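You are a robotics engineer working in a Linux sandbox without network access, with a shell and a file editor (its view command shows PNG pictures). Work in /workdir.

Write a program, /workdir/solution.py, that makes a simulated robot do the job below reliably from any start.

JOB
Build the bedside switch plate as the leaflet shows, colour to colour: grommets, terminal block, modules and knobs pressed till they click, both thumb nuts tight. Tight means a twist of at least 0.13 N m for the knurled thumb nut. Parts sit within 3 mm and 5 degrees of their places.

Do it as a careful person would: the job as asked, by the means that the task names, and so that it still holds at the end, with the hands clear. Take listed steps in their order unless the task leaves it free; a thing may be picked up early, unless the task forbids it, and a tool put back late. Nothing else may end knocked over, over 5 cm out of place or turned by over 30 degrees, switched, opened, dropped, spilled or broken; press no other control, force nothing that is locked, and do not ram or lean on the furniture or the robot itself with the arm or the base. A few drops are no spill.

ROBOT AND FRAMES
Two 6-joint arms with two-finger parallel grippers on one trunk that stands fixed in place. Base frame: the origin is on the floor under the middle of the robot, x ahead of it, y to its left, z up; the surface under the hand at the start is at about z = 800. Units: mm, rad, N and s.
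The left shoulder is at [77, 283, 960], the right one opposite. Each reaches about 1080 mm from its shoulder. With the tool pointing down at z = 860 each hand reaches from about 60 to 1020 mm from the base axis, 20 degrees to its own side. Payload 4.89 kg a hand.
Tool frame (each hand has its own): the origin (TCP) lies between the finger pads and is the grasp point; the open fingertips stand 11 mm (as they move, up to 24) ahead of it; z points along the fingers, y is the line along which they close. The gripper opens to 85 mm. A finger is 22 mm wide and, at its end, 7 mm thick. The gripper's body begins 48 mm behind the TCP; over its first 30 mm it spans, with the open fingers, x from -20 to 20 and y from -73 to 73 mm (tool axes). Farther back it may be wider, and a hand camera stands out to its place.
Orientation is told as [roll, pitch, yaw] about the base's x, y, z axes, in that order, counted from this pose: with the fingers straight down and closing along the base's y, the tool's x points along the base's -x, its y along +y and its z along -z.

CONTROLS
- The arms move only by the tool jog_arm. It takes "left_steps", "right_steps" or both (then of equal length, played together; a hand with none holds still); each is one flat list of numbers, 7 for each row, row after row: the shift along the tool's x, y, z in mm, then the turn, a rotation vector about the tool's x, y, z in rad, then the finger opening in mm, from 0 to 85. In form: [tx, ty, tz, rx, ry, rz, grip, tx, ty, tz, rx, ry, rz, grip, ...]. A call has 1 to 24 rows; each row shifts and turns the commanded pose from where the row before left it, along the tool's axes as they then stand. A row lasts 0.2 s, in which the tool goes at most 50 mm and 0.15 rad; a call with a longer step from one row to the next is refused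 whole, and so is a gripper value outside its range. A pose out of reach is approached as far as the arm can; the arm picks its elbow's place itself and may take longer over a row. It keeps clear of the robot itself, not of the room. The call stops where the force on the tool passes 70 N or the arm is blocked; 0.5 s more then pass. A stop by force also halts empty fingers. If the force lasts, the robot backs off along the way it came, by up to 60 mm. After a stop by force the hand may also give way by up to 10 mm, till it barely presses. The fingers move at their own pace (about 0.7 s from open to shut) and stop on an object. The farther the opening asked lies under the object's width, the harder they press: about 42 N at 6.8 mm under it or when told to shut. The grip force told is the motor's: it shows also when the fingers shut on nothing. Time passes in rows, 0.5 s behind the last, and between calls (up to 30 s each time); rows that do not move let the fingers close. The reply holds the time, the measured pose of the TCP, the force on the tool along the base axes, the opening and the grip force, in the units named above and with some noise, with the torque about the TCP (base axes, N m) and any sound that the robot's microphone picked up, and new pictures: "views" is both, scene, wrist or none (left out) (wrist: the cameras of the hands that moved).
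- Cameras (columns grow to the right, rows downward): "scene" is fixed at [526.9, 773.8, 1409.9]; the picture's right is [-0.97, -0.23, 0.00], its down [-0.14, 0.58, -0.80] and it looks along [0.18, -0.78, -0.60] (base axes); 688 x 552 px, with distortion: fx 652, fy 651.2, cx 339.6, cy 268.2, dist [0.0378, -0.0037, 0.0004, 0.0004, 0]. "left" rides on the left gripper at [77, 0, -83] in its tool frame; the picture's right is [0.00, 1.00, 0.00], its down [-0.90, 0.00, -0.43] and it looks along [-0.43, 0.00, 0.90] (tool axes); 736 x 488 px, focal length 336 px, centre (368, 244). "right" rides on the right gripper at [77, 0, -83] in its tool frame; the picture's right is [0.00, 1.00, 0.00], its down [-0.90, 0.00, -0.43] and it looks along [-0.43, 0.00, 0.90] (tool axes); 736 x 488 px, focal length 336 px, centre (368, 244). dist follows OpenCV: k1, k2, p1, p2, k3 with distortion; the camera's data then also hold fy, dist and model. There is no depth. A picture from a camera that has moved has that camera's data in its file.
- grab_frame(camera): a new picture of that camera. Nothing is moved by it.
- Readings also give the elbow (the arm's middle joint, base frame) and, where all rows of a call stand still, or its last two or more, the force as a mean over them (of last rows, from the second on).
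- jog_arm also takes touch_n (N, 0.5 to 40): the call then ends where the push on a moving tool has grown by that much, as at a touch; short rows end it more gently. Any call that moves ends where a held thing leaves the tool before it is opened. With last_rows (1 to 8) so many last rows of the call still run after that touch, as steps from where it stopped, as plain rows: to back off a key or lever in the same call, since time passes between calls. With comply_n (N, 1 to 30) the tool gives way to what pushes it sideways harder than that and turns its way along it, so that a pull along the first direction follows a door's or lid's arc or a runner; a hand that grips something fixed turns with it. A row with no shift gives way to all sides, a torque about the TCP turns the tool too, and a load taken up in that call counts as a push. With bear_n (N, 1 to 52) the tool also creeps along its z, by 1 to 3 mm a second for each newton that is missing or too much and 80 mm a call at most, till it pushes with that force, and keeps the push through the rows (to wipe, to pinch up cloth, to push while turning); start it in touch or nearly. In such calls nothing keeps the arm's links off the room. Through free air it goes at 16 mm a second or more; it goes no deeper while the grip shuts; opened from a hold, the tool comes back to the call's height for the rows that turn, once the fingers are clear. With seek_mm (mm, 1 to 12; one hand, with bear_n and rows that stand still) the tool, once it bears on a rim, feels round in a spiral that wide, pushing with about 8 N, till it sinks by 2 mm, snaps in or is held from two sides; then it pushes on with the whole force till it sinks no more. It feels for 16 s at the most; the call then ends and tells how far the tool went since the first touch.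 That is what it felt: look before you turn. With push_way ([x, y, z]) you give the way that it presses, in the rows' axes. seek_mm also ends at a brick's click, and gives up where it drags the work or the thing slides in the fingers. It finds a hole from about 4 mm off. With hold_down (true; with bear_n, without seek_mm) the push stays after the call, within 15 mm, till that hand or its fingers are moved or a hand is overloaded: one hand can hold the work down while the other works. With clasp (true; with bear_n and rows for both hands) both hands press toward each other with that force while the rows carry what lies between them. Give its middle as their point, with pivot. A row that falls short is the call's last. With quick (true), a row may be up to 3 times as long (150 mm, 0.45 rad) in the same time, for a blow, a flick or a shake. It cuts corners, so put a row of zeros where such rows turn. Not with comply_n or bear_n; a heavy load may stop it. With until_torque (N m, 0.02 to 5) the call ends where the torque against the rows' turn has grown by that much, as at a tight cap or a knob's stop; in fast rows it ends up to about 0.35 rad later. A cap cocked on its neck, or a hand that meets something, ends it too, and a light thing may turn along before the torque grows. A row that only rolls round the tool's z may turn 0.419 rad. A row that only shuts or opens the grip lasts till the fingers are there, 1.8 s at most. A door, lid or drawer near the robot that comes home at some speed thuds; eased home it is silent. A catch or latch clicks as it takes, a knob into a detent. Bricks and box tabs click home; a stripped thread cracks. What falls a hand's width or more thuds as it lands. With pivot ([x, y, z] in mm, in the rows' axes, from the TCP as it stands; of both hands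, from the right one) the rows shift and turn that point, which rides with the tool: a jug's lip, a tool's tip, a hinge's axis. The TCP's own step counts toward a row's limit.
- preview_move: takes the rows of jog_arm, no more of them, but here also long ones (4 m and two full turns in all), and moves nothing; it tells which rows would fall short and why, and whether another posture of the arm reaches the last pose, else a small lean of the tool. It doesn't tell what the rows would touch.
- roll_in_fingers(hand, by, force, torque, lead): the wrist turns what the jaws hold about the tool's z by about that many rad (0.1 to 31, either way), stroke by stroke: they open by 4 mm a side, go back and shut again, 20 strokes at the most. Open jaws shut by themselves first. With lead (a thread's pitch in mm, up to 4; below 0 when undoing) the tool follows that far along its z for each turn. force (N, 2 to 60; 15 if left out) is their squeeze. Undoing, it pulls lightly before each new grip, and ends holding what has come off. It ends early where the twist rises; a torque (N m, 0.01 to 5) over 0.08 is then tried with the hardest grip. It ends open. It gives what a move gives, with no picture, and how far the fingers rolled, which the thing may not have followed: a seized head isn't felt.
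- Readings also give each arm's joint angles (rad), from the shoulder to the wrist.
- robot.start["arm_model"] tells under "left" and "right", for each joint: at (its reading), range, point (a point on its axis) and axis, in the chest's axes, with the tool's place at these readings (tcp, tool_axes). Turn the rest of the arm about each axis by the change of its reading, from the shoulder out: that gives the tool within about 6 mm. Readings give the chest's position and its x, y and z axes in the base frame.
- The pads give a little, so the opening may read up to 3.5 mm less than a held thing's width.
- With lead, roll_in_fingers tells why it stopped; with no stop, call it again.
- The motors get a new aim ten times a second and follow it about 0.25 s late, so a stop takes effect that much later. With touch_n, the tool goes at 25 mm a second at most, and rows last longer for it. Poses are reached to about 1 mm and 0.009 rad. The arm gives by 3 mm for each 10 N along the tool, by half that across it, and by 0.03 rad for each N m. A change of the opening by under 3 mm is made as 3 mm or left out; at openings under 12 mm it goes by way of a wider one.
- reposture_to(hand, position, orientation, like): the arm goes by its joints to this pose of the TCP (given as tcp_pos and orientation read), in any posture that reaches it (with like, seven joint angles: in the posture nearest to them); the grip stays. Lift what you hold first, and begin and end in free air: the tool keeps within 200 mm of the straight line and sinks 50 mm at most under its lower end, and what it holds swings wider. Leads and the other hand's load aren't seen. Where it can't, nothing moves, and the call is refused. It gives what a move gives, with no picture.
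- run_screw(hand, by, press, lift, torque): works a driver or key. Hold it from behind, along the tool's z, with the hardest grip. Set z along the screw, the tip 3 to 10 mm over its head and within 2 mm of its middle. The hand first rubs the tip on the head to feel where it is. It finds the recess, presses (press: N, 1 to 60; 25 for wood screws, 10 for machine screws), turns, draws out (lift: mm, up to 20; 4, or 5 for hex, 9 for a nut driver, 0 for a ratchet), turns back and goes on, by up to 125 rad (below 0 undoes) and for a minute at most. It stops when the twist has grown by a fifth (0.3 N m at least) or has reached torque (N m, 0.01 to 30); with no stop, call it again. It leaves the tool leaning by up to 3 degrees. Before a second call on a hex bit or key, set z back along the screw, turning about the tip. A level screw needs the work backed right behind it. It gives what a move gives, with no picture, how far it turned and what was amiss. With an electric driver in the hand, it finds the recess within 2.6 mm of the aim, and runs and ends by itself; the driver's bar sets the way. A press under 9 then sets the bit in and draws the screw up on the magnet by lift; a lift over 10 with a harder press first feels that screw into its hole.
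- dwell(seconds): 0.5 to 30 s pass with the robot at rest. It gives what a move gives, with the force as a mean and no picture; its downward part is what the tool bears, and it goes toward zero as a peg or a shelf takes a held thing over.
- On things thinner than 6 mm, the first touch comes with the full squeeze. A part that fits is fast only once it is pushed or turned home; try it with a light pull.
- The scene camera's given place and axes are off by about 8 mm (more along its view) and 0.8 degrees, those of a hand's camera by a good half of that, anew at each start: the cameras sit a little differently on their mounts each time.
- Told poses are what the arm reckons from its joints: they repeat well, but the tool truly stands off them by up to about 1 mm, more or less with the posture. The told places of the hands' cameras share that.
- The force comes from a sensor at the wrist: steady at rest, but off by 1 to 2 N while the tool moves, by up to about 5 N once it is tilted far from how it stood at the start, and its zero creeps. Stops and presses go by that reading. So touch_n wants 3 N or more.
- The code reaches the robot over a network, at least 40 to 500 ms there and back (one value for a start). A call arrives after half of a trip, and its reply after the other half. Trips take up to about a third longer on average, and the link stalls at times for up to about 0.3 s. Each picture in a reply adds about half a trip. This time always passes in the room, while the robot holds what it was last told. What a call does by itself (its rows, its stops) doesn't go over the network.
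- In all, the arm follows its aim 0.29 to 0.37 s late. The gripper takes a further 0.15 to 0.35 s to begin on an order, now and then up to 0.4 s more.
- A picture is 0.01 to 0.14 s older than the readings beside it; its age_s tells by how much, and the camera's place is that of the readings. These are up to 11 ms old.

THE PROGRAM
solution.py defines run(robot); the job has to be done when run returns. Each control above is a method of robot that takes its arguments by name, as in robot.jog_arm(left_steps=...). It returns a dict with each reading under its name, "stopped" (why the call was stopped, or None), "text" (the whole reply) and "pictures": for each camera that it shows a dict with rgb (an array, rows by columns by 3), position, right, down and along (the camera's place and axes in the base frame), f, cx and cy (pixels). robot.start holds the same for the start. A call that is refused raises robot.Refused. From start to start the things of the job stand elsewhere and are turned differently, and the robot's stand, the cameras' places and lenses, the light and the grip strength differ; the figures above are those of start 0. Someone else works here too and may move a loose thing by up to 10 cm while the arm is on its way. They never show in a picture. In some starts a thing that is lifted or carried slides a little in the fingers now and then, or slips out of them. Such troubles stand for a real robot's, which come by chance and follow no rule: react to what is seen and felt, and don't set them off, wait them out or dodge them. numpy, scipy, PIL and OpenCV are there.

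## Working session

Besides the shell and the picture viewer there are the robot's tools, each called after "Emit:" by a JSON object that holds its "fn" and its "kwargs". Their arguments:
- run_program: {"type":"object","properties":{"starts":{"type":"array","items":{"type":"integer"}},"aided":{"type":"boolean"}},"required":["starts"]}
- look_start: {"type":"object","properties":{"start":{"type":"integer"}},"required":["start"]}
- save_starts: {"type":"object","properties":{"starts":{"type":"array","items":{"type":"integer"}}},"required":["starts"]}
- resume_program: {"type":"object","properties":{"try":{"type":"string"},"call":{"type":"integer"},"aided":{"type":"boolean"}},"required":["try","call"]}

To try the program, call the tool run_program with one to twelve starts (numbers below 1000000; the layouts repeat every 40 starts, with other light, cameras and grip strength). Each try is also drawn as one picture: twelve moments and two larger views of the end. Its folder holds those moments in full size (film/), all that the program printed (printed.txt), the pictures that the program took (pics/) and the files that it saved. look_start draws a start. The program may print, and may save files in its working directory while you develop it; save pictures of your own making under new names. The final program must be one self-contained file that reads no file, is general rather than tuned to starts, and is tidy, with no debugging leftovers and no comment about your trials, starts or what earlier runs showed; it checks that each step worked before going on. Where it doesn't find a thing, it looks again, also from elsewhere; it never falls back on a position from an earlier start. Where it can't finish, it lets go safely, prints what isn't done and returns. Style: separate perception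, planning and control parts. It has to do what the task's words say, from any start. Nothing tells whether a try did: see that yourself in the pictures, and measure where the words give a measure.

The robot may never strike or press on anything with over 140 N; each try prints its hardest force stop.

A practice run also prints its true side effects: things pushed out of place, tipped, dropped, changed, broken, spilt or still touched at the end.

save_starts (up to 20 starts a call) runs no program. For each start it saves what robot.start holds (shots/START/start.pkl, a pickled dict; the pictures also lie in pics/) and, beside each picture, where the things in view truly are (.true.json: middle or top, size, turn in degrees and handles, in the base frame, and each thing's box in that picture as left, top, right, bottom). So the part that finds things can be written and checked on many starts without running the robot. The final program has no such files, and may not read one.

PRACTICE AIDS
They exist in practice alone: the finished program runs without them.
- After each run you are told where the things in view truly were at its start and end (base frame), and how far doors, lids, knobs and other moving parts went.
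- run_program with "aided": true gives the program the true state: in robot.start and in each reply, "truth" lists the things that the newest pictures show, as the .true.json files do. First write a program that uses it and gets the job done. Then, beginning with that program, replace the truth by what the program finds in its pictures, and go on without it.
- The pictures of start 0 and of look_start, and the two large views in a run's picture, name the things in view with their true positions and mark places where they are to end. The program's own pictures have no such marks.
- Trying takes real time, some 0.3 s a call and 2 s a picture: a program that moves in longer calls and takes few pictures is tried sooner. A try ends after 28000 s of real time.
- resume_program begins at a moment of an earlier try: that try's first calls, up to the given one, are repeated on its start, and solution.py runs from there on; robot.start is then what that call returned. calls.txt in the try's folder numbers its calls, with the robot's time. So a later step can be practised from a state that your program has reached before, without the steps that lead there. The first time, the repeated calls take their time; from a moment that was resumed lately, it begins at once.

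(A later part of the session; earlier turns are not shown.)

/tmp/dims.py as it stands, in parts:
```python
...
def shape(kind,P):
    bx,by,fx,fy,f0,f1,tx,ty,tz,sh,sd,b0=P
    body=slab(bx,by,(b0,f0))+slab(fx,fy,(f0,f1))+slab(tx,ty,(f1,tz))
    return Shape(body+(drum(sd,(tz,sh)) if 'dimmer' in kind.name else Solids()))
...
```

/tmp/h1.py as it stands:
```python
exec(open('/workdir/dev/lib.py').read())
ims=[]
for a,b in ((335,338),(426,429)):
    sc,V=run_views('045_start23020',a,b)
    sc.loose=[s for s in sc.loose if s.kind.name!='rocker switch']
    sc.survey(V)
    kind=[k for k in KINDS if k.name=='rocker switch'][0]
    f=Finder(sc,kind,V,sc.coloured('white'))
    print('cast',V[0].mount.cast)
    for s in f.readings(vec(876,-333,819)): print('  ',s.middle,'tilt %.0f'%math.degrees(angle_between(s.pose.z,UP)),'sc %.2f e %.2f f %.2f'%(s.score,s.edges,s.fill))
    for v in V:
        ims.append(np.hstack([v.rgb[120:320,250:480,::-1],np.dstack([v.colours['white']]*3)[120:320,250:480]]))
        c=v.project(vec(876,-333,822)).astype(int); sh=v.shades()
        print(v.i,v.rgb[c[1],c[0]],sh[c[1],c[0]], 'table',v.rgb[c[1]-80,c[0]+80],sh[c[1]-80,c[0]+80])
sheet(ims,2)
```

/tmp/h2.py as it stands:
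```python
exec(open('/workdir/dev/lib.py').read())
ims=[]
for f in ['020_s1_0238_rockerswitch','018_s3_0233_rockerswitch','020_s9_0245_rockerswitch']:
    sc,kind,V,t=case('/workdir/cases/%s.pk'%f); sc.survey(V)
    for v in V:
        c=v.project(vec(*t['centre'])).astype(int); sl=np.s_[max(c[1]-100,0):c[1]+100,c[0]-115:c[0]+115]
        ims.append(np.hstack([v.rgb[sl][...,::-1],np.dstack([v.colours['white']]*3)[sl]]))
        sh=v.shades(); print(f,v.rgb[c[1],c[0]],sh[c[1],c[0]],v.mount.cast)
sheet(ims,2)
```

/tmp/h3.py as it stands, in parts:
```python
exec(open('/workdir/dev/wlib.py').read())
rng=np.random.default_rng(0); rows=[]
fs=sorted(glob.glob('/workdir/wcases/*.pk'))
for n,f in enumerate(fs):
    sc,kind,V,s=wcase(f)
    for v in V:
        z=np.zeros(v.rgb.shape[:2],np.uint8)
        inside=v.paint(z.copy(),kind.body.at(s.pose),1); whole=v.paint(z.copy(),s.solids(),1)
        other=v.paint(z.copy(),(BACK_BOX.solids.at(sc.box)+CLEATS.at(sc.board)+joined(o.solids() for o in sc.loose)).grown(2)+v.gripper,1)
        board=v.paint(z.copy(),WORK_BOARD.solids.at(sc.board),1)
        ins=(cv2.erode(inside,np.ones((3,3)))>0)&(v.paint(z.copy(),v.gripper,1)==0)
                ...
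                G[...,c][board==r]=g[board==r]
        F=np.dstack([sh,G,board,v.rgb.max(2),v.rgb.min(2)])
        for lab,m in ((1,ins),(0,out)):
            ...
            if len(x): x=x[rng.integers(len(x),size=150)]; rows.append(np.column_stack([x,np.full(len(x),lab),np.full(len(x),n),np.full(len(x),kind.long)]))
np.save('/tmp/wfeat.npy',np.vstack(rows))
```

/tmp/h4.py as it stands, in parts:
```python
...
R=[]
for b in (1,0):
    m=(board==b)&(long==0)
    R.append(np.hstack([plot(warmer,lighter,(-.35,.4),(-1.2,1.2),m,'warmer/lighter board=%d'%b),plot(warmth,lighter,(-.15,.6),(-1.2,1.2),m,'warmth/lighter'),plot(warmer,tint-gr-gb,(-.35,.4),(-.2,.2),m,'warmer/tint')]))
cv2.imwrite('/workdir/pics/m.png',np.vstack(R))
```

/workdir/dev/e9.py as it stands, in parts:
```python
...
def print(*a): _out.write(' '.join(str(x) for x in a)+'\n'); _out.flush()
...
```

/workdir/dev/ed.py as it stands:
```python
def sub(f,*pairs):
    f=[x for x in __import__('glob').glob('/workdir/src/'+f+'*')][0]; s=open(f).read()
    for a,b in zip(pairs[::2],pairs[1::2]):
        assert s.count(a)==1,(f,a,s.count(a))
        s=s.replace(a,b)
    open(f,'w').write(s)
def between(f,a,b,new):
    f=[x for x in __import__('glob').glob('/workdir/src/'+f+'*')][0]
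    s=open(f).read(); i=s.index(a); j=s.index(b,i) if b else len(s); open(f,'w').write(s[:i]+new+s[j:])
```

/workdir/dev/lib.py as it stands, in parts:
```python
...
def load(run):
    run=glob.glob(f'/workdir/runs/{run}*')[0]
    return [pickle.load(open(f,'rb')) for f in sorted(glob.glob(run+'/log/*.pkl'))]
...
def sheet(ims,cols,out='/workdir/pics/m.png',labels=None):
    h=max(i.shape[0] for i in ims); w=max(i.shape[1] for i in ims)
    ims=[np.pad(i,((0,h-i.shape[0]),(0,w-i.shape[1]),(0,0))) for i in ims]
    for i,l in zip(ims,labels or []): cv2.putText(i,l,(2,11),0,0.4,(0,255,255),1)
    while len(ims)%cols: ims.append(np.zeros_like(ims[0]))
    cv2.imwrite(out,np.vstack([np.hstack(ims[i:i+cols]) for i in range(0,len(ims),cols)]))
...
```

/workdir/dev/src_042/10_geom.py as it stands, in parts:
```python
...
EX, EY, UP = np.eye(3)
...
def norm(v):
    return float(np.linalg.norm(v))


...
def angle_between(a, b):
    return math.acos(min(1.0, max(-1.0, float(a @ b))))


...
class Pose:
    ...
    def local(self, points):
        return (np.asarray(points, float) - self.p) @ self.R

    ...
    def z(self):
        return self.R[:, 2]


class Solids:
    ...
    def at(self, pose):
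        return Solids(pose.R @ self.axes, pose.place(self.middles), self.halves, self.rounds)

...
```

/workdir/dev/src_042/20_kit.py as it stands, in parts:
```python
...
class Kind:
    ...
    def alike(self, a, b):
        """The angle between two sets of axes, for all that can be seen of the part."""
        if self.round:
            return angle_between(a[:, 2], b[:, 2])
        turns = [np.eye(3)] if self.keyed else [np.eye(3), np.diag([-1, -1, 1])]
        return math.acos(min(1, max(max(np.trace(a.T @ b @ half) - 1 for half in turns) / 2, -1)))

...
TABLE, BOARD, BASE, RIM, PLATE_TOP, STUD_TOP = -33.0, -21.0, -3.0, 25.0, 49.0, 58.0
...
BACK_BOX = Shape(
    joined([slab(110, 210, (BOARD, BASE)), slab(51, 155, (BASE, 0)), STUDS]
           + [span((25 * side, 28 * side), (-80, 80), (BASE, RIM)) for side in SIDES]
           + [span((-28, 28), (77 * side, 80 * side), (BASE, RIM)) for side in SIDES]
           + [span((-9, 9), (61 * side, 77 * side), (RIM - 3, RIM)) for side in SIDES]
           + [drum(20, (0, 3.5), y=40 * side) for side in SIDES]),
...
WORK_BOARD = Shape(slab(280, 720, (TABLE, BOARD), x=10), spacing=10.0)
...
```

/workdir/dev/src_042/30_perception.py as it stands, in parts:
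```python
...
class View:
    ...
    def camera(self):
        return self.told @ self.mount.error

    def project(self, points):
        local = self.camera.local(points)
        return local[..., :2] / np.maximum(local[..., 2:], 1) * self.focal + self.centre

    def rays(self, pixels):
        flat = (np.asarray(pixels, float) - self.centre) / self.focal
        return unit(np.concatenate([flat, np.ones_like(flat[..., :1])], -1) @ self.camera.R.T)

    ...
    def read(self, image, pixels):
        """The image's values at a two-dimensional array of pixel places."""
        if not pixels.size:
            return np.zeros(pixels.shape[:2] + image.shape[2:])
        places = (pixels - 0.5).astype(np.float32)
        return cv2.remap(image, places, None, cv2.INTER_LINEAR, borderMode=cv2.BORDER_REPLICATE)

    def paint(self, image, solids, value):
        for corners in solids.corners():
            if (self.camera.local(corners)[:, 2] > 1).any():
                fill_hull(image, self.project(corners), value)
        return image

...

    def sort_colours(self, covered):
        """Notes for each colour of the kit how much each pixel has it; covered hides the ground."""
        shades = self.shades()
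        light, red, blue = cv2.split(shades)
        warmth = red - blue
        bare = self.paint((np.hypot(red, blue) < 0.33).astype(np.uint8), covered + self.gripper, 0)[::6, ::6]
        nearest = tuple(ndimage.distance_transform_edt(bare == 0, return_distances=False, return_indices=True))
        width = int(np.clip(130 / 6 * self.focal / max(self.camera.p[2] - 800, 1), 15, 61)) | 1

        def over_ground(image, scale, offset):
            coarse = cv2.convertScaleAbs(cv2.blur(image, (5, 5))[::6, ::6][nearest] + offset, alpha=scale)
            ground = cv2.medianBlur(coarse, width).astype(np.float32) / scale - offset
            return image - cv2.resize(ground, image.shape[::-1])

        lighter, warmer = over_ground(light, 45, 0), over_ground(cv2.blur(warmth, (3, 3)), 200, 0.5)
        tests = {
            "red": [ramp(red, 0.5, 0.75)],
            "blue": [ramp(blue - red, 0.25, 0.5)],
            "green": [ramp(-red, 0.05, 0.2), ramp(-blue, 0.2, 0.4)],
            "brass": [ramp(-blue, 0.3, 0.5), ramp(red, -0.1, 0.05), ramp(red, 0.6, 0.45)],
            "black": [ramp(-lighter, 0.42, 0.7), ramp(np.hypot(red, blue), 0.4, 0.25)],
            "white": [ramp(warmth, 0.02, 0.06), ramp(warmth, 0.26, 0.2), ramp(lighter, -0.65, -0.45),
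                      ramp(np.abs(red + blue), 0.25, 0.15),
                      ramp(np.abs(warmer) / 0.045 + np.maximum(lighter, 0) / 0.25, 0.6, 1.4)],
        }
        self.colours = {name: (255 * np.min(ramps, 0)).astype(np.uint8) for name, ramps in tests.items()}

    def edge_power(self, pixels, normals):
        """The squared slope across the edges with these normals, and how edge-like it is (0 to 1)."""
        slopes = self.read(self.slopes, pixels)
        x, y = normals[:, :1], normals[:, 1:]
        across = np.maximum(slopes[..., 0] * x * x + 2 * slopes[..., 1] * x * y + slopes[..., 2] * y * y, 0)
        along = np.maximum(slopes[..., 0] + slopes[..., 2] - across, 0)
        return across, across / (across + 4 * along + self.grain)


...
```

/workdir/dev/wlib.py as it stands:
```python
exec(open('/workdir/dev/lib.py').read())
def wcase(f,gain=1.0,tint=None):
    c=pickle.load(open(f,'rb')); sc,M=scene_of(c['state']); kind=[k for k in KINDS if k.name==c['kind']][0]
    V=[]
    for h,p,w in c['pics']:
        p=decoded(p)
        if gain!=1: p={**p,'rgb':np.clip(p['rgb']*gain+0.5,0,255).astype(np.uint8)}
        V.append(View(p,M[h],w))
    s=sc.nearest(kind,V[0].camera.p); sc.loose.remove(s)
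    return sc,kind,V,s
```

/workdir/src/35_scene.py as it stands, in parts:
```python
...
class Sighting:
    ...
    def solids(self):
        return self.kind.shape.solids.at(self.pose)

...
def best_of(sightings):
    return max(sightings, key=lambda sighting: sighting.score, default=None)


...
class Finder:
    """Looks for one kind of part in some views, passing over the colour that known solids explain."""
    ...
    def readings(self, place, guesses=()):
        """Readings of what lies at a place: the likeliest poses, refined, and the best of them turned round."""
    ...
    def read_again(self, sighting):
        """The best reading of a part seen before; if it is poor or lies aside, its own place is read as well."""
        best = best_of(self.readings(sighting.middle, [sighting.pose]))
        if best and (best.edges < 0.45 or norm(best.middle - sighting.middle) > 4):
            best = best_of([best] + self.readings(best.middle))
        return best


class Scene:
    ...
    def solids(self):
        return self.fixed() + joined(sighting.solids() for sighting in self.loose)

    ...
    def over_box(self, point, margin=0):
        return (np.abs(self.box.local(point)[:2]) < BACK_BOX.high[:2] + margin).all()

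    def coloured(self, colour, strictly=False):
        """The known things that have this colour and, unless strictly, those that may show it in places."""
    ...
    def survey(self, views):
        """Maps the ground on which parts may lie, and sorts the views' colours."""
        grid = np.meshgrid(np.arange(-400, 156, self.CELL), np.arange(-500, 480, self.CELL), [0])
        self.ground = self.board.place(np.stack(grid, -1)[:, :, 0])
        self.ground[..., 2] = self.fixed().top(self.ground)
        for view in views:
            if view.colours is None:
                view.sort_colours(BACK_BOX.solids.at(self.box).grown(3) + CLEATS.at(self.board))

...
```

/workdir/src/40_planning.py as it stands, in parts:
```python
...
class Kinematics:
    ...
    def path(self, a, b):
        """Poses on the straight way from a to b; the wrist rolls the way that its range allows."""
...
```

View /workdir/pics/m.png

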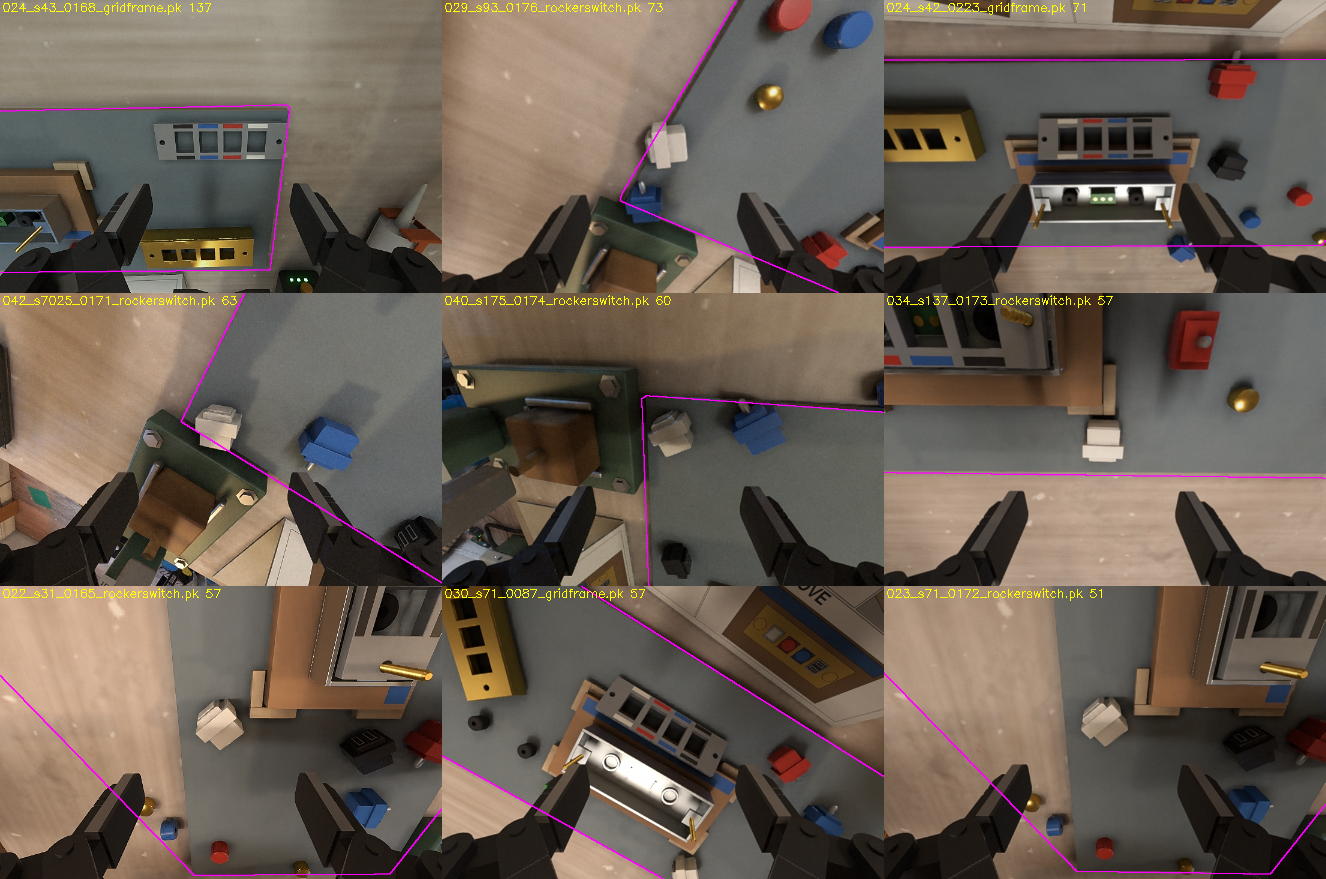

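```bash
cd /workdir && export OMP_NUM_THREADS=1 && python3 - <<'E'
s=open('/tmp/h3.py').read()
s=s.replace("board=v.paint(z.copy(),WORK_BOARD.solids.at(sc.board),1)","""rays=v.rays(np.stack(np.meshgrid(np.arange(736)+.5,np.arange(488)+.5),-1))@sc.board.R; eye=sc.board.local(v.camera.p)
        hit=eye+rays*((BOARD-eye[2])/np.minimum(rays[...,2:],-1e-3)); board=(np.abs(hit-WORK_BOARD.middle)<WORK_BOARD.high-WORK_BOARD.middle+1e-3)[...,:2].all(2).astype(np.uint8)""")
open('/tmp/h3.py','w').write(s)
s=open('/tmp/h4.py').read()
s=s.replace("""for b in (1,0):
    m=(board==b)&(long==0)""","""for b,lg in ((1,0),(0,0),(1,1)):
    m=(board==b)&(long==lg)""").replace("'warmer/lighter board=%d'%b","'warmer/lighter board=%d long=%d'%(b,lg)")
open('/tmp/h4.py','w').write(s)
E
python3 /tmp/h3.py && python3 /tmp/h4.py
```

```text
(no output)
```

View /workdir/pics/m.png

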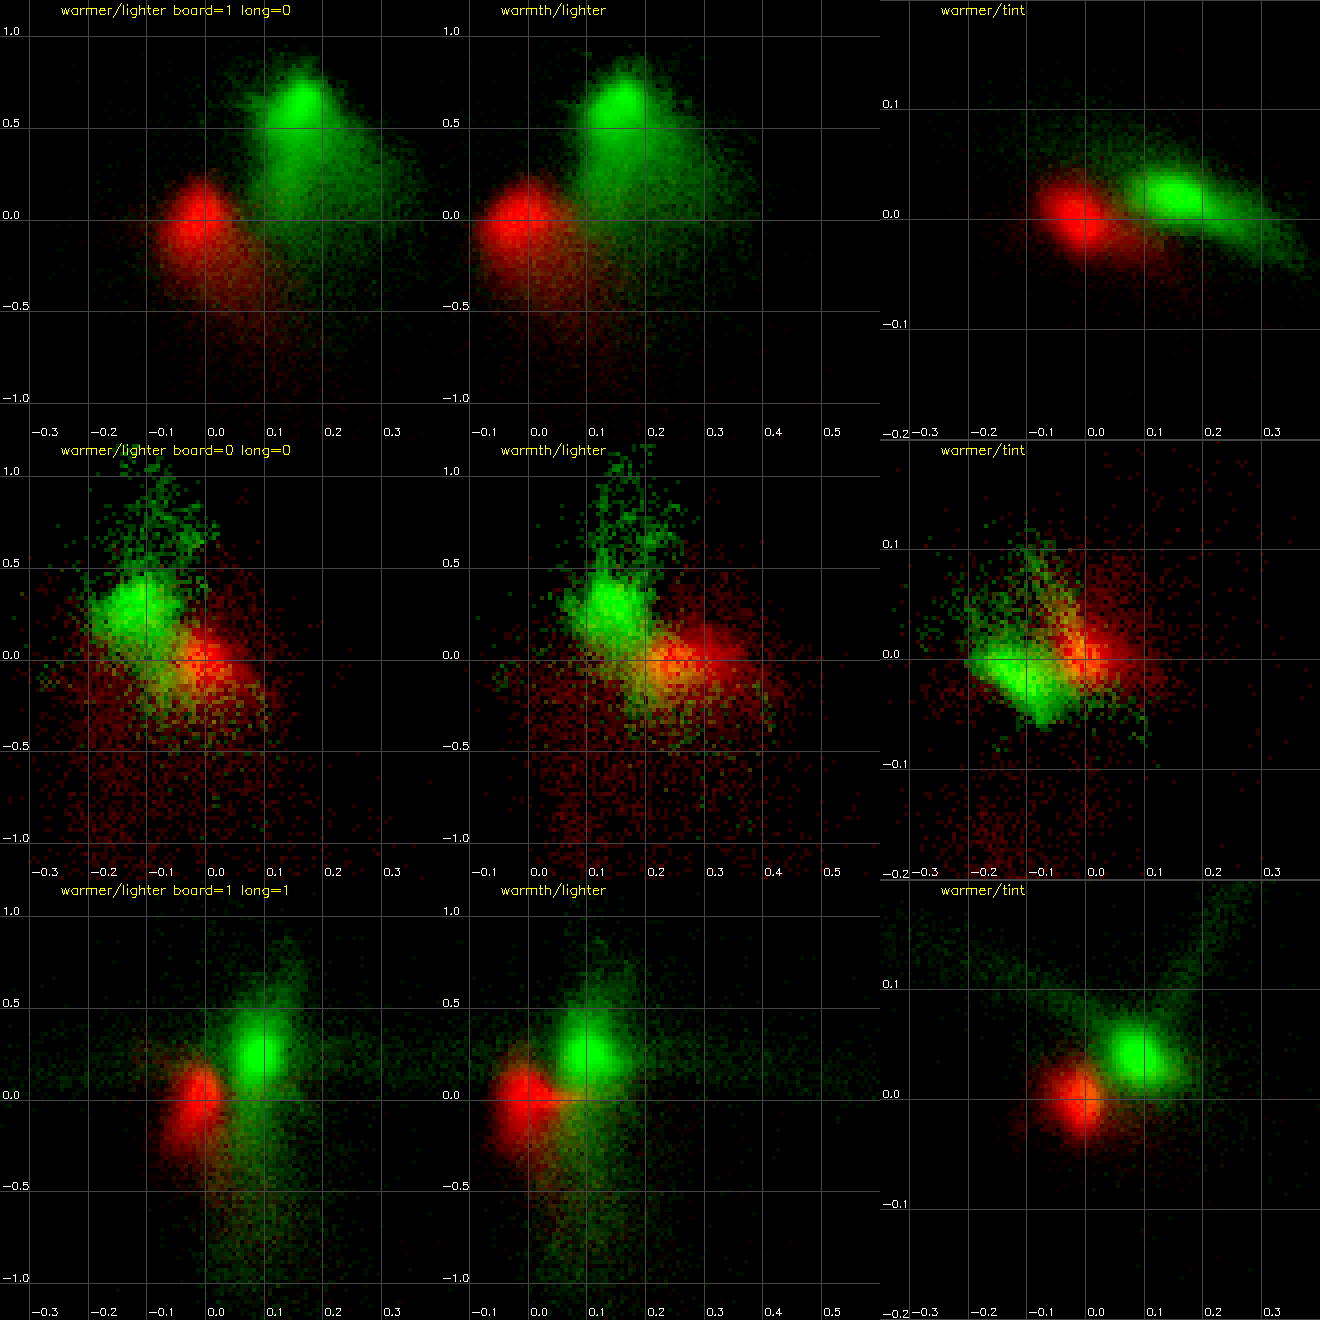

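```bash
cd /workdir && export OMP_NUM_THREADS=1 && python3 - <<'E'
s=open('/tmp/h3.py').read()
s=s.replace("sc,kind,V,s=wcase(f)","sc,kind,V,s=wcase(f)\n    if GAIN:\n        g=GAIN/np.mean([np.percentile(v.rgb[:290,:,1],60) for v in V]); sc,kind,V,s=wcase(f,g)\n    sc.survey(V)")
s=s.replace("rng=np.random","GAIN=float(sys.argv[1]); rng=np.random").replace("v.rgb.min(2)]","v.colours['white']/255.]").replace("'/tmp/wfeat.npy'","'/tmp/wfeat%s.npy'%sys.argv[1]")
open('/tmp/h3b.py','w').write(s)
E
python3 /tmp/h3b.py 0 & python3 /tmp/h3b.py 200; wait
cat > /tmp/h6.py <<'E'
import numpy as np
from scipy.optimize import minimize
np.set_printoptions(suppress=True,precision=2,linewidth=200)
def ramp(v,a,b): return np.clip((v-a)/(b-a),0,1)
D={g:np.load('/tmp/wfeat%s.npy'%g) for g in ('0','200')}
def feats(X):
    light,red,blue,gl,gr,gb,board,mx,old,lab,case,long=X.T
    return dict(light=light,red=red,blue=blue,warmth=red-blue,lighter=light-gl,warmer=red-blue-gr+gb,tint=red+blue,tinter=red+blue-gr-gb,board=board,mx=mx,old=old,lab=lab,case=case.astype(int),long=long)
def report(name,fn):
    print(name)
    for g,X in D.items():
        F=feats(X); y=fn(F); out=''
        for lg in (0,1):
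            for b in (1,0):
                m=(F['long']==lg)&(F['board']==b); out+=' | L%d B%d tp %.2f fp %.3f'%(lg,b,y[m&(F['lab']==1)].mean(),y[m&(F['lab']==0)].mean())
            m=F['long']==lg; e=np.maximum(2*y-1,0)
            f=[np.bincount(F['case'][m&(F['lab']==l)],e[m&(F['lab']==l)],500)/np.maximum(np.bincount(F['case'][m&(F['lab']==l)],minlength=500),1) for l in (1,0)]
            k=np.unique(F['case'][m]); out+=' worst %s'%np.sort((f[0]-f[1])[k])[[0,2,9]]
        print('  ',g,out)
if __name__=='__main__':
    X=D['0']; F=feats(X); print('saturated cases',np.sort(np.bincount(F['case'],(F['mx']>253)*F['lab'])/300)[::-1][:30])
    report('old',lambda F:F['old'])
    for b in (1,0):
        F=feats(np.vstack([D['0'],D['0'],D['200']])); m=(F['board']==b)&(np.abs(F['tint'])<0.2)&(F['warmth']<.45)&(F['warmth']>-.15)&(F['lighter']>-.6)
        A=np.column_stack([F['warmer'],np.maximum(F['lighter'],0),np.minimum(F['lighter'],0),F['tinter'],np.ones(len(m))])[m]; y=F['lab'][m]*2-1
        wt=np.where(y>0,1/(y>0).sum(),1/(y<0).sum())
        r=minimize(lambda w:(wt/(1+np.exp(np.clip(y*(A@w),-30,30)))).sum()+1e-6*(w**2).sum(),np.array([20*(2*b-1),4,4,0,-1.]))
        print(b,r.x,-r.x[-1]/r.x[:-1],r.fun)
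E
python3 /tmp/h6.py
```

```text
saturated cases [0.2  0.16 0.15 0.1  0.05 0.02 0.02 0.02 0.01 0.01 0.01 0.01 0.01 0.   0.   0.   0.   0.   0.   0.   0.   0.   0.   0.   0.   0.   0.   0.   0.   0.  ]
old
   0  | L0 B1 tp 0.89 fp 0.048 | L0 B0 tp 0.91 fp 0.056 worst [0.32 0.37 0.47] | L1 B1 tp 0.88 fp 0.033 | L1 B0 tp 0.87 fp 0.054 worst [0.51 0.55 0.59]
   200  | L0 B1 tp 0.40 fp 0.053 | L0 B0 tp 0.53 fp 0.142 worst [-0.04 -0.01  0.04] | L1 B1 tp 0.85 fp 0.032 | L1 B0 tp 0.86 fp 0.170 worst [0.42 0.49 0.57]
1 [65.64 36.62 -2.18 96.37 -7.51] [ 0.11  0.2  -3.44  0.08] 0.061282320418438195
0 [-104.65   17.15   -9.16  -45.73   -7.61] [-0.07  0.44 -0.83 -0.17] 0.1581776641466342
```

```bash
cd /workdir && export OMP_NUM_THREADS=1 && cat > /tmp/h7.py <<'E'
exec(open('/tmp/h6.py').read().split("if __name__")[0])
def cand(a,b,c,ta,tb,tc,lo=.7,hi=1.3,wmax=.45):
    def fn(F):
        L=np.maximum(F['lighter'],0)
        s=np.where(F['board']>0,F['warmer']/a+L/b+F['tinter']/c,-F['warmer']/ta+L/tb-F['tinter']/tc)
        return np.min([ramp(s,lo,hi),ramp(F['lighter'],-.65,-.45),ramp(np.abs(F['tint']),.25,.15),ramp(F['warmth'],wmax,wmax-.1),ramp(F['warmth'],-.12,-.04)],0)
    return fn
report('old',lambda F:F['old'])
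for p in [(.1,.25,.08,.07,.4,9),(.08,.3,.08,.07,.4,9),(.07,.4,9,.07,.4,9),(.08,.3,9,.06,.5,9),(.08,.3,.1,.06,.4,9),(.09,.25,.09,.08,.3,9)]:
    report(str(p),cand(*p))
E
python3 /tmp/h7.py
```

```text
old
   0  | L0 B1 tp 0.89 fp 0.048 | L0 B0 tp 0.91 fp 0.056 worst [0.32 0.37 0.47] | L1 B1 tp 0.88 fp 0.033 | L1 B0 tp 0.87 fp 0.054 worst [0.51 0.55 0.59]
   200  | L0 B1 tp 0.40 fp 0.053 | L0 B0 tp 0.53 fp 0.142 worst [-0.04 -0.01  0.04] | L1 B1 tp 0.85 fp 0.032 | L1 B0 tp 0.86 fp 0.170 worst [0.42 0.49 0.57]
(0.1, 0.25, 0.08, 0.07, 0.4, 9)
   0  | L0 B1 tp 0.99 fp 0.012 | L0 B0 tp 0.91 fp 0.062 worst [0.75 0.81 0.85] | L1 B1 tp 0.92 fp 0.007 | L1 B0 tp 0.88 fp 0.059 worst [0.59 0.68 0.77]
   200  | L0 B1 tp 0.87 fp 0.014 | L0 B0 tp 0.87 fp 0.072 worst [0.06 0.13 0.2 ] | L1 B1 tp 0.91 fp 0.007 | L1 B0 tp 0.87 fp 0.105 worst [0.59 0.63 0.7 ]
(0.08, 0.3, 0.08, 0.07, 0.4, 9)
   0  | L0 B1 tp 0.99 fp 0.019 | L0 B0 tp 0.91 fp 0.062 worst [0.75 0.81 0.85] | L1 B1 tp 0.92 fp 0.007 | L1 B0 tp 0.88 fp 0.059 worst [0.62 0.67 0.78]
   200  | L0 B1 tp 0.83 fp 0.021 | L0 B0 tp 0.87 fp 0.072 worst [0.05 0.08 0.16] | L1 B1 tp 0.91 fp 0.007 | L1 B0 tp 0.87 fp 0.105 worst [0.6  0.62 0.68]
(0.07, 0.4, 9, 0.07, 0.4, 9)
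   0  | L0 B1 tp 0.98 fp 0.031 | L0 B0 tp 0.91 fp 0.062 worst [0.75 0.81 0.84] | L1 B1 tp 0.88 fp 0.009 | L1 B0 tp 0.88 fp 0.059 worst [0.56 0.6  0.68]
   200  | L0 B1 tp 0.65 fp 0.036 | L0 B0 tp 0.87 fp 0.072 worst [0.04 0.06 0.13] | L1 B1 tp 0.86 fp 0.009 | L1 B0 tp 0.87 fp 0.105 worst [0.52 0.57 0.61]
(0.08, 0.3, 9, 0.06, 0.5, 9)
   0  | L0 B1 tp 0.98 fp 0.026 | L0 B0 tp 0.93 fp 0.069 worst [0.77 0.79 0.85] | L1 B1 tp 0.87 fp 0.008 | L1 B0 tp 0.89 fp 0.060 worst [0.55 0.57 0.68]
   200  | L0 B1 tp 0.75 fp 0.030 | L0 B0 tp 0.89 fp 0.082 worst [0.06 0.09 0.15] | L1 B1 tp 0.86 fp 0.008 | L1 B0 tp 0.88 fp 0.114 worst [0.55 0.56 0.65]
(0.08, 0.3, 0.1, 0.06, 0.4, 9)
   0  | L0 B1 tp 0.99 fp 0.020 | L0 B0 tp 0.93 fp 0.072 worst [0.78 0.82 0.85] | L1 B1 tp 0.92 fp 0.007 | L1 B0 tp 0.89 fp 0.067 worst [0.61 0.65 0.77]
   200  | L0 B1 tp 0.82 fp 0.023 | L0 B0 tp 0.89 fp 0.086 worst [0.05 0.08 0.16] | L1 B1 tp 0.90 fp 0.007 | L1 B0 tp 0.88 fp 0.120 worst [0.61 0.61 0.68]
(0.09, 0.25, 0.09, 0.08, 0.3, 9)
   0  | L0 B1 tp 0.99 fp 0.016 | L0 B0 tp 0.91 fp 0.061 worst [0.73 0.81 0.84] | L1 B1 tp 0.92 fp 0.007 | L1 B0 tp 0.88 fp 0.068 worst [0.6  0.68 0.78]
   200  | L0 B1 tp 0.86 fp 0.018 | L0 B0 tp 0.86 fp 0.068 worst [0.06 0.1  0.21] | L1 B1 tp 0.91 fp 0.007 | L1 B0 tp 0.86 fp 0.107 worst [0.57 0.63 0.71]
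```

```bash
cd /workdir && export OMP_NUM_THREADS=1 && cp -r src dev/src_045 && python3 - <<'E'
import numpy as np
X=np.load('/tmp/wfeat0.npy'); m=(X[:,6]==1); c=X[m,10].astype(int)
g=np.exp(np.bincount(c,X[m,3])/np.maximum(np.bincount(c),1))-6
print(np.percentile(g[g>0],[0,1,10,50,90,99,100]).round())
exec(open('/workdir/dev/ed.py').read())
between('30','    def sort_colours(self, covered):','    def edge_power(','''    def sees_board(self, board):
        """For each pixel, whether the ground behind it is the work board, which has this pose."""
        columns, rows = (np.arange(length) + 0.5 for length in self.size)
        rays, eye = self.rays(np.stack(np.meshgrid(columns, rows), -1)) @ board.R, board.local(self.camera.p)
        places = eye[:2] + rays[..., :2] * (BOARD - eye[2]) / np.minimum(rays[..., 2:], -1e-3)
        return ((places > WORK_BOARD.low[:2]) & (places < WORK_BOARD.high[:2])).all(2)

    def ground(self, shades, bare):
        """For each pixel, the median shades of the bare ground round it."""
        gaps = cv2.erode(bare.astype(np.uint8), np.ones((5, 5)))[::6, ::6] == 0
        nearest = tuple(ndimage.distance_transform_edt(gaps, return_distances=False, return_indices=True))
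        width = int(np.clip(130 / 6 * self.focal / max(self.camera.p[2] - 800, 1), 15, 61)) | 1
        scale, offset = np.float32((45, 300, 300)), np.float32((0, 0.4, 0.4))
        coarse = cv2.convertScaleAbs((cv2.blur(shades, (5, 5))[::6, ::6][nearest] + offset) * scale)
        return cv2.resize(cv2.medianBlur(coarse, width) / scale - offset, bare.shape[::-1])

    def sort_colours(self, board, covered):
        """Notes for each colour of the kit how much each pixel has it; covered hides the ground.

        White and black are told against the ground: the board is a cool grey, the table a warm wood.
        """
        shades, on_board = self.shades(), self.sees_board(board)
        _, red, blue = cv2.split(shades)
        bare = self.paint((np.hypot(red, blue) < 0.33).astype(np.uint8), covered + self.gripper, 0) > 0
        grounds = [self.ground(shades, bare & region) for region in (on_board, ~on_board)]
        lighter, redder, bluer = cv2.split(shades - np.where(on_board[..., None], *grounds))
        gleam = np.maximum(lighter, 0) * (1 + ramp(self.rgb.min(2).astype(np.float32), 235, 250))
        whiter = np.where(on_board, 23 * redder + 3.5 * gleam, 15 * (bluer - redder) + 2.5 * gleam)
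        tests = {
            "red": [ramp(red, 0.5, 0.75)],
            "blue": [ramp(blue - red, 0.25, 0.5)],
            "green": [ramp(-red, 0.05, 0.2), ramp(-blue, 0.2, 0.4)],
            "brass": [ramp(-blue, 0.3, 0.5), ramp(red, -0.1, 0.05), ramp(red, 0.6, 0.45)],
            "black": [ramp(-lighter, 0.42, 0.7), ramp(np.hypot(red, blue), 0.4, 0.25)],
            "white": [ramp(whiter, 0.7, 1.3), ramp(lighter, -0.65, -0.45), ramp(np.abs(red + blue), 0.25, 0.15),
                      ramp(red - blue, -0.12, -0.04), ramp(red - blue, 0.42, 0.32)],
        }
        self.colours = {name: (255 * np.min(ramps, 0)).astype(np.uint8) for name, ramps in tests.items()}

''')
sub('35','view.sort_colours(BACK_BOX','view.sort_colours(self.board, BACK_BOX')
E
python3 /tmp/h1.py; cp pics/m.png /tmp/m1.png; python3 /tmp/h2.py; python3 -c "
import cv2,numpy as np
cv2.imwrite('/workdir/pics/m.png',np.vstack([cv2.imread('/tmp/m1.png'),cv2.imread('/workdir/pics/m.png')]))"
```

```text
[ 48.  62.  75.  87. 104. 115. 119.]
cast [-0.01 -0.  ]
   [ 876.06 -333.39  818.4 ] tilt 75 sc 0.97 e 0.58 f 0.82
   [ 875.21 -332.83  816.89] tilt 79 sc 0.74 e 0.37 f 0.82
   [ 875.34 -333.17  818.39] tilt 71 sc 0.71 e 0.34 f 0.81
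   [ 877.18 -336.28  815.96] tilt 90 sc 0.57 e 0.27 f 0.82
   [ 875.58 -333.48  818.12] tilt 112 sc 0.62 e 0.33 f 0.77
   [ 875.58 -333.48  818.12] tilt 112 sc 0.62 e 0.33 f 0.77
   [ 876.06 -333.39  818.4 ] tilt 75 sc 0.98 e 0.59 f 0.82
336 [250 249 252] [5.5  0.01 0.01] table [255 243 218] [ 5.49  0.06 -0.1 ]
338 [255 255 255] [5.56 0.01 0.  ] table [253 230 205] [ 5.46  0.1  -0.11]
cast [-0.01 -0.  ]
   [ 875.55 -333.44  819.04] tilt 73 sc 0.99 e 0.58 f 0.86
   [ 875.67 -333.4   818.83] tilt 74 sc 0.99 e 0.59 f 0.86
   [ 875.79 -333.48  818.61] tilt 75 sc 0.75 e 0.38 f 0.86
   [ 876.13 -332.69  815.18] tilt 81 sc 0.70 e 0.33 f 0.86
   [ 875.83 -334.11  817.57] tilt 108 sc 0.60 e 0.31 f 0.81
   [ 875.83 -334.11  817.57] tilt 108 sc 0.60 e 0.31 f 0.81
   [ 875.55 -333.44  819.03] tilt 73 sc 0.99 e 0.59 f 0.86
427 [253 254 253] [5.56 0.01 0.  ] table [255 255 243] [ 5.55  0.01 -0.04]
429 [255 249 250] [5.55 0.03 0.  ] table [159 162 162] [ 5.12 -0.    0.01]
020_s1_0238_rockerswitch [99 90 76] [ 4.56  0.12 -0.11] [-0.03 -0.04]
020_s1_0238_rockerswitch [151 139 117] [ 4.93  0.12 -0.13] [-0.03 -0.04]
018_s3_0233_rockerswitch [126 110  90] [ 4.77  0.14 -0.13] [-0.01 -0.05]
018_s3_0233_rockerswitch [176 161 141] [ 5.11  0.09 -0.07] [-0.01 -0.05]
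020_s9_0245_rockerswitch [112 106  94] [ 4.72  0.07 -0.03] [-0.02 -0.06]
020_s9_0245_rockerswitch [197 183 155] [ 5.2   0.09 -0.09] [-0.02 -0.06]
```

View /workdir/pics/m.png

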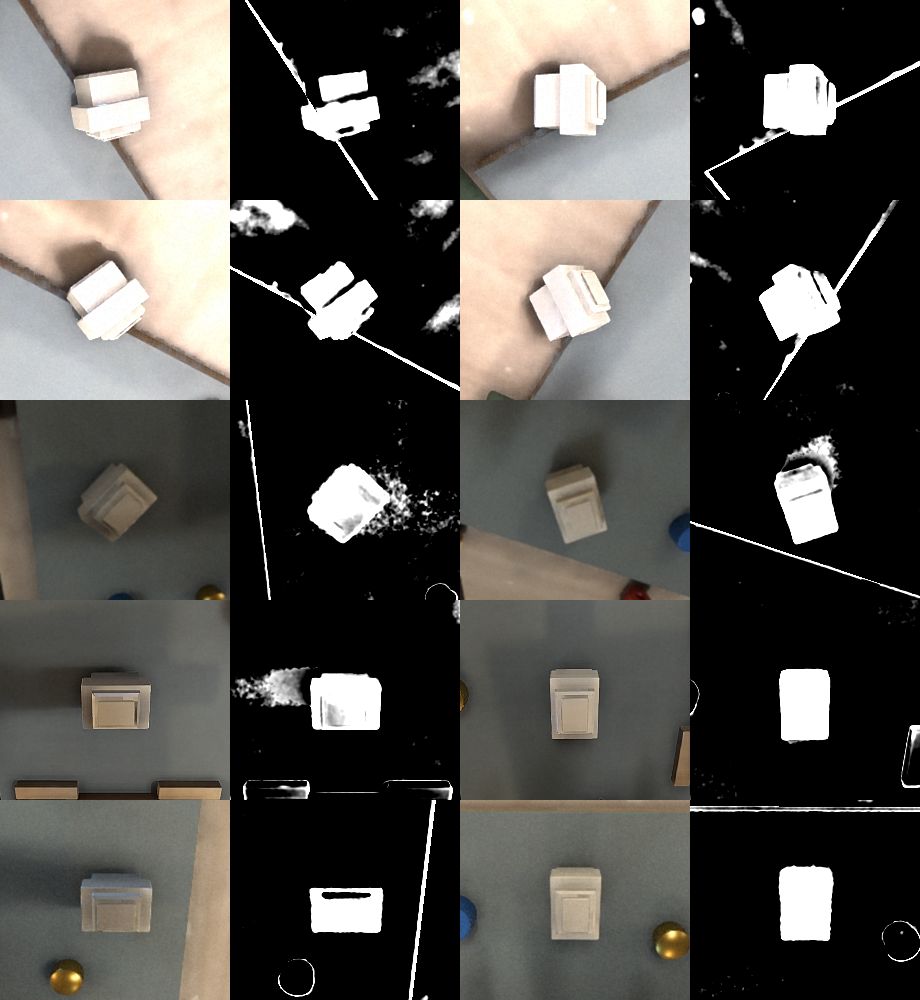

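```bash
cd /workdir && export OMP_NUM_THREADS=1 && cat > dev/wbench.py <<'E'
exec(open('/workdir/dev/wlib.py').read())
if os.environ.get('OLD'):
    for _f in sorted(glob.glob('/workdir/dev/src_045/3*.py')): exec(compile(open(_f).read(),_f,'exec'))
level,step,k=float(sys.argv[1]),int(sys.argv[2]),int(sys.argv[3]); S=[]; bad=0
for f in sorted(glob.glob('/workdir/wcases/*.pk'))[k::step]:
    sc,kind,V,s0=wcase(f)
    if level:
        g=level/np.median(np.hstack([v.rgb[:290][v.sees_board(sc.board)[:290]][:,1] for v in V])); sc,kind,V,s0=wcase(f,g)
    sc.survey(V)
    s=best_of(Finder(sc,kind,V,sc.coloured(kind.colour,sc.over_box(s0.middle,15))).readings(s0.middle+(2,-1,1)))
    ok=s and s.sure and norm(s.middle-s0.middle)<2.5 and kind.alike(s.pose.R,s0.pose.R)<0.2
    if ok: S.append((s.score,s.fill))
    else: bad+=1; print(os.path.basename(f),s and '%s %.2f sc %.2f e %.2f f %.2f'%(s.middle-s0.middle,kind.alike(s.pose.R,s0.pose.R),s.score,s.edges,s.fill))
print('level',level,'bad',bad,'ok',len(S),np.percentile(S,[0,5,50],axis=0).T.round(2).tolist())
E
python3 dev/wbench.py 0 2 0 > /tmp/a.txt 2>&1 & python3 dev/wbench.py 0 2 1 > /tmp/b.txt 2>&1; wait; cat /tmp/a.txt /tmp/b.txt
```

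```text
024_s42_0271_rockerswitch.pk [-0.16  1.09  2.3 ] 0.21 sc 0.84 e 0.44 f 0.86
030_s71_0175_gridframe.pk [ 0.69  0.3  -0.07] 0.40 sc 0.44 e 0.38 f 0.73
level 0.0 bad 2 ok 242 [[0.93, 1.03, 1.21], [0.49, 0.77, 0.91]]
level 0.0 bad 0 ok 244 [[0.95, 1.03, 1.2], [0.53, 0.77, 0.88]]
```

```bash
cd /workdir && export OMP_NUM_THREADS=1 && cat > /tmp/h8.py <<'E'
exec(open('/workdir/dev/wlib.py').read())
ims=[]
for f in ['024_s42_0271_rockerswitch','030_s71_0175_gridframe']:
    sc,kind,V,s=wcase('/workdir/wcases/%s.pk'%f); sc.survey(V); print(s.middle,math.degrees(angle_between(s.pose.z,UP)), len(sc.fitted))
    for v in V:
        c=v.project(s.middle).astype(int); sl=np.s_[max(c[1]-120,0):c[1]+120,c[0]-150:c[0]+150]
        ims.append(np.hstack([v.rgb[sl][...,::-1],np.dstack([v.colours['white']]*3)[sl]]))
    F=Finder(sc,kind,V,sc.coloured(kind.colour,sc.over_box(s.middle,15)))
    r=F.read_again(s); print(r.middle,r.score,r.edges,r.fill)
sheet(ims,2)
E
python3 /tmp/h8.py; (python3 dev/wbench.py 175 4 0; python3 dev/wbench.py 35 4 2) > /tmp/a.txt 2>&1 & (OLD=1 python3 dev/wbench.py 175 4 0 | tail -1;  OLD=1 python3 dev/wbench.py 35 4 2 | tail -1) > /tmp/b.txt 2>&1; wait; cat /tmp/a.txt /tmp/b.txt
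```

```text
[ 702.35 -330.66  820.25] 88.35672317856056 4
[ 702.34 -330.66  820.26] 1.035997673050106 0.605888954205042 0.8879335762188902
[888.95 -71.07 850.02] 50.25337329489012 0
[888.95 -71.07 850.02] 1.061917667217769 0.7569425415253819 0.787417203019382
022_s15_0350_rockerswitch.pk [ 3.35 -0.93 -1.36] 1.57 sc 0.42 e 0.21 f 0.43
022_s31_0165_rockerswitch.pk [12.01 13.04 17.19] 1.72 sc 0.32 e 0.20 f 0.23
022_s36_0187_rockerswitch.pk [-0.04 -0.    0.06] 0.00 sc 0.72 e 0.60 f 0.24
022_s4_0202_rockerswitch.pk [ 2.88 -0.96  0.13] 1.57 sc 0.41 e 0.29 f 0.33
023_s57_0170_rockerswitch.pk [16.58  7.88  2.34] 1.96 sc 0.18 e 0.16 f 0.20
023_s61_0197_rockerswitch.pk [13.99  1.79  0.2 ] 3.14 sc 0.24 e 0.15 f 0.23
023_s77_0189_rockerswitch.pk [-0.16 -0.08  0.14] 0.00 sc 0.71 e 0.56 f 0.28
024_s42_0271_rockerswitch.pk [-0.17  1.1   2.35] 0.21 sc 0.84 e 0.44 f 0.86
024_s52_0304_rockerswitch.pk [13.02 11.82 12.24] 2.09 sc 0.14 e 0.17 f 0.08
040_s164_0233_rockerswitch.pk [ 6.07 -5.73 -0.41] 0.05 sc 0.52 e 0.29 f 0.41
041_s196_0188_rockerswitch.pk [-0.05  0.05  0.23] 0.00 sc 0.68 e 0.57 f 0.27
043_s20015_0248_rockerswitch.pk [ 18.54 -14.64  -1.18] 1.43 sc 0.18 e 0.09 f 0.00
045_s22013_0422_rockerswitch.pk [-1.3  -2.17  5.14] 2.14 sc 0.36 e 0.27 f 0.26
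045_s25033_0205_rockerswitch.pk [-0.59  2.08  2.5 ] 1.57 sc 0.35 e 0.23 f 0.25
level 175.0 bad 14 ok 108 [[0.7, 0.88, 1.11], [0.36, 0.5, 0.82]]
030_s71_0175_gridframe.pk [-31.47   4.21   6.78] 3.07 sc 0.28 e 0.24 f 0.79
level 35.0 bad 1 ok 121 [[0.91, 1.03, 1.21], [0.57, 0.75, 0.92]]
Traceback (most recent call last):
  File "/workdir/dev/wbench.py", line 8, in <module>
    g=level/np.median(np.hstack([v.rgb[:290][v.sees_board(sc.board)[:290]][:,1] for v in V])); sc,kind,V,s0=wcase(f,g)
                                             ^^^^^^^^^^^^
AttributeError: 'View' object has no attribute 'sees_board'
Traceback (most recent call last):
  File "/workdir/dev/wbench.py", line 8, in <module>
    g=level/np.median(np.hstack([v.rgb[:290][v.sees_board(sc.board)[:290]][:,1] for v in V])); sc,kind,V,s0=wcase(f,g)
                                             ^^^^^^^^^^^^
AttributeError: 'View' object has no attribute 'sees_board'
```

View /workdir/pics/m.png

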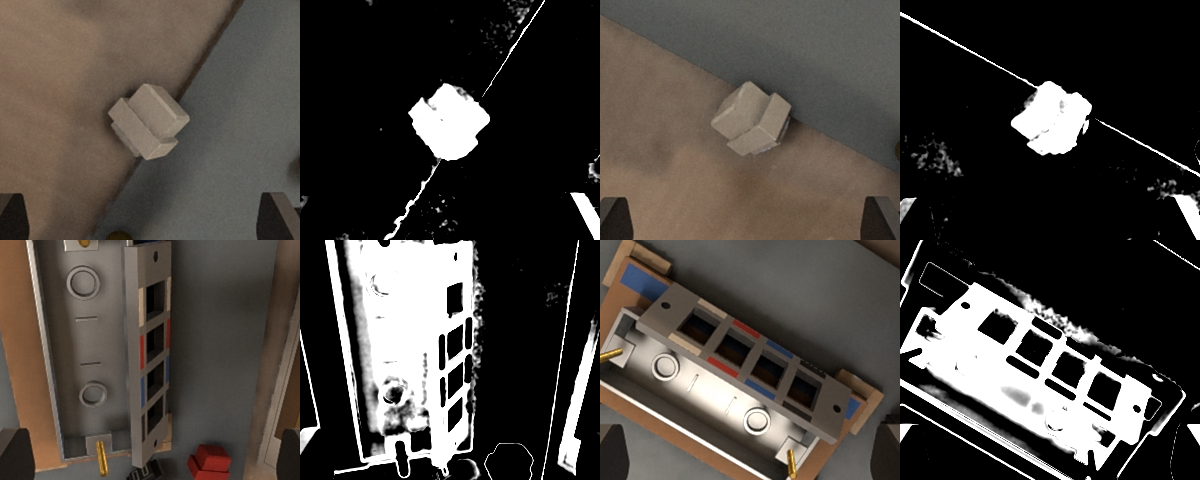

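```bash
cd /workdir && export OMP_NUM_THREADS=1 && cat > /tmp/h9.py <<'E'
exec(open('/workdir/dev/wlib.py').read())
ims=[]
for f in ['022_s15_0350','022_s31_0165','023_s57_0170','024_s52_0304','043_s20015_0248','041_s196_0188']:
    f='/workdir/wcases/%s_rockerswitch.pk'%f
    sc,kind,V,s=wcase(f); g=175/np.median(np.hstack([v.rgb[:290][v.sees_board(sc.board)[:290]][:,1] for v in V])); sc,kind,V,s=wcase(f,g); sc.survey(V)
    for v in V[:1]:
        c=v.project(s.middle).astype(int); sl=np.s_[max(c[1]-90,0):c[1]+90,c[0]-100:c[0]+100]
        ims.append(np.hstack([v.rgb[sl][...,::-1],np.dstack([v.colours['white']]*3)[sl]])); print(v.rgb[c[1],c[0]],v.shades()[c[1],c[0]],v.mount.cast)
sheet(ims,3)
E
python3 /tmp/h9.py
```

```text
[255 255 255] [5.56 0.06 0.02] [-0.06 -0.02]
[255 255 255] [ 5.56 -0.04  0.07] [ 0.04 -0.07]
[255 255 255] [ 5.56 -0.01  0.01] [ 0.01 -0.01]
[255 255 255] [5.56 0.01 0.02] [-0.01 -0.02]
[255 255 255] [ 5.56  0.07 -0.06] [-0.07  0.06]
[255 255 255] [ 5.56 -0.03  0.08] [ 0.03 -0.08]
```

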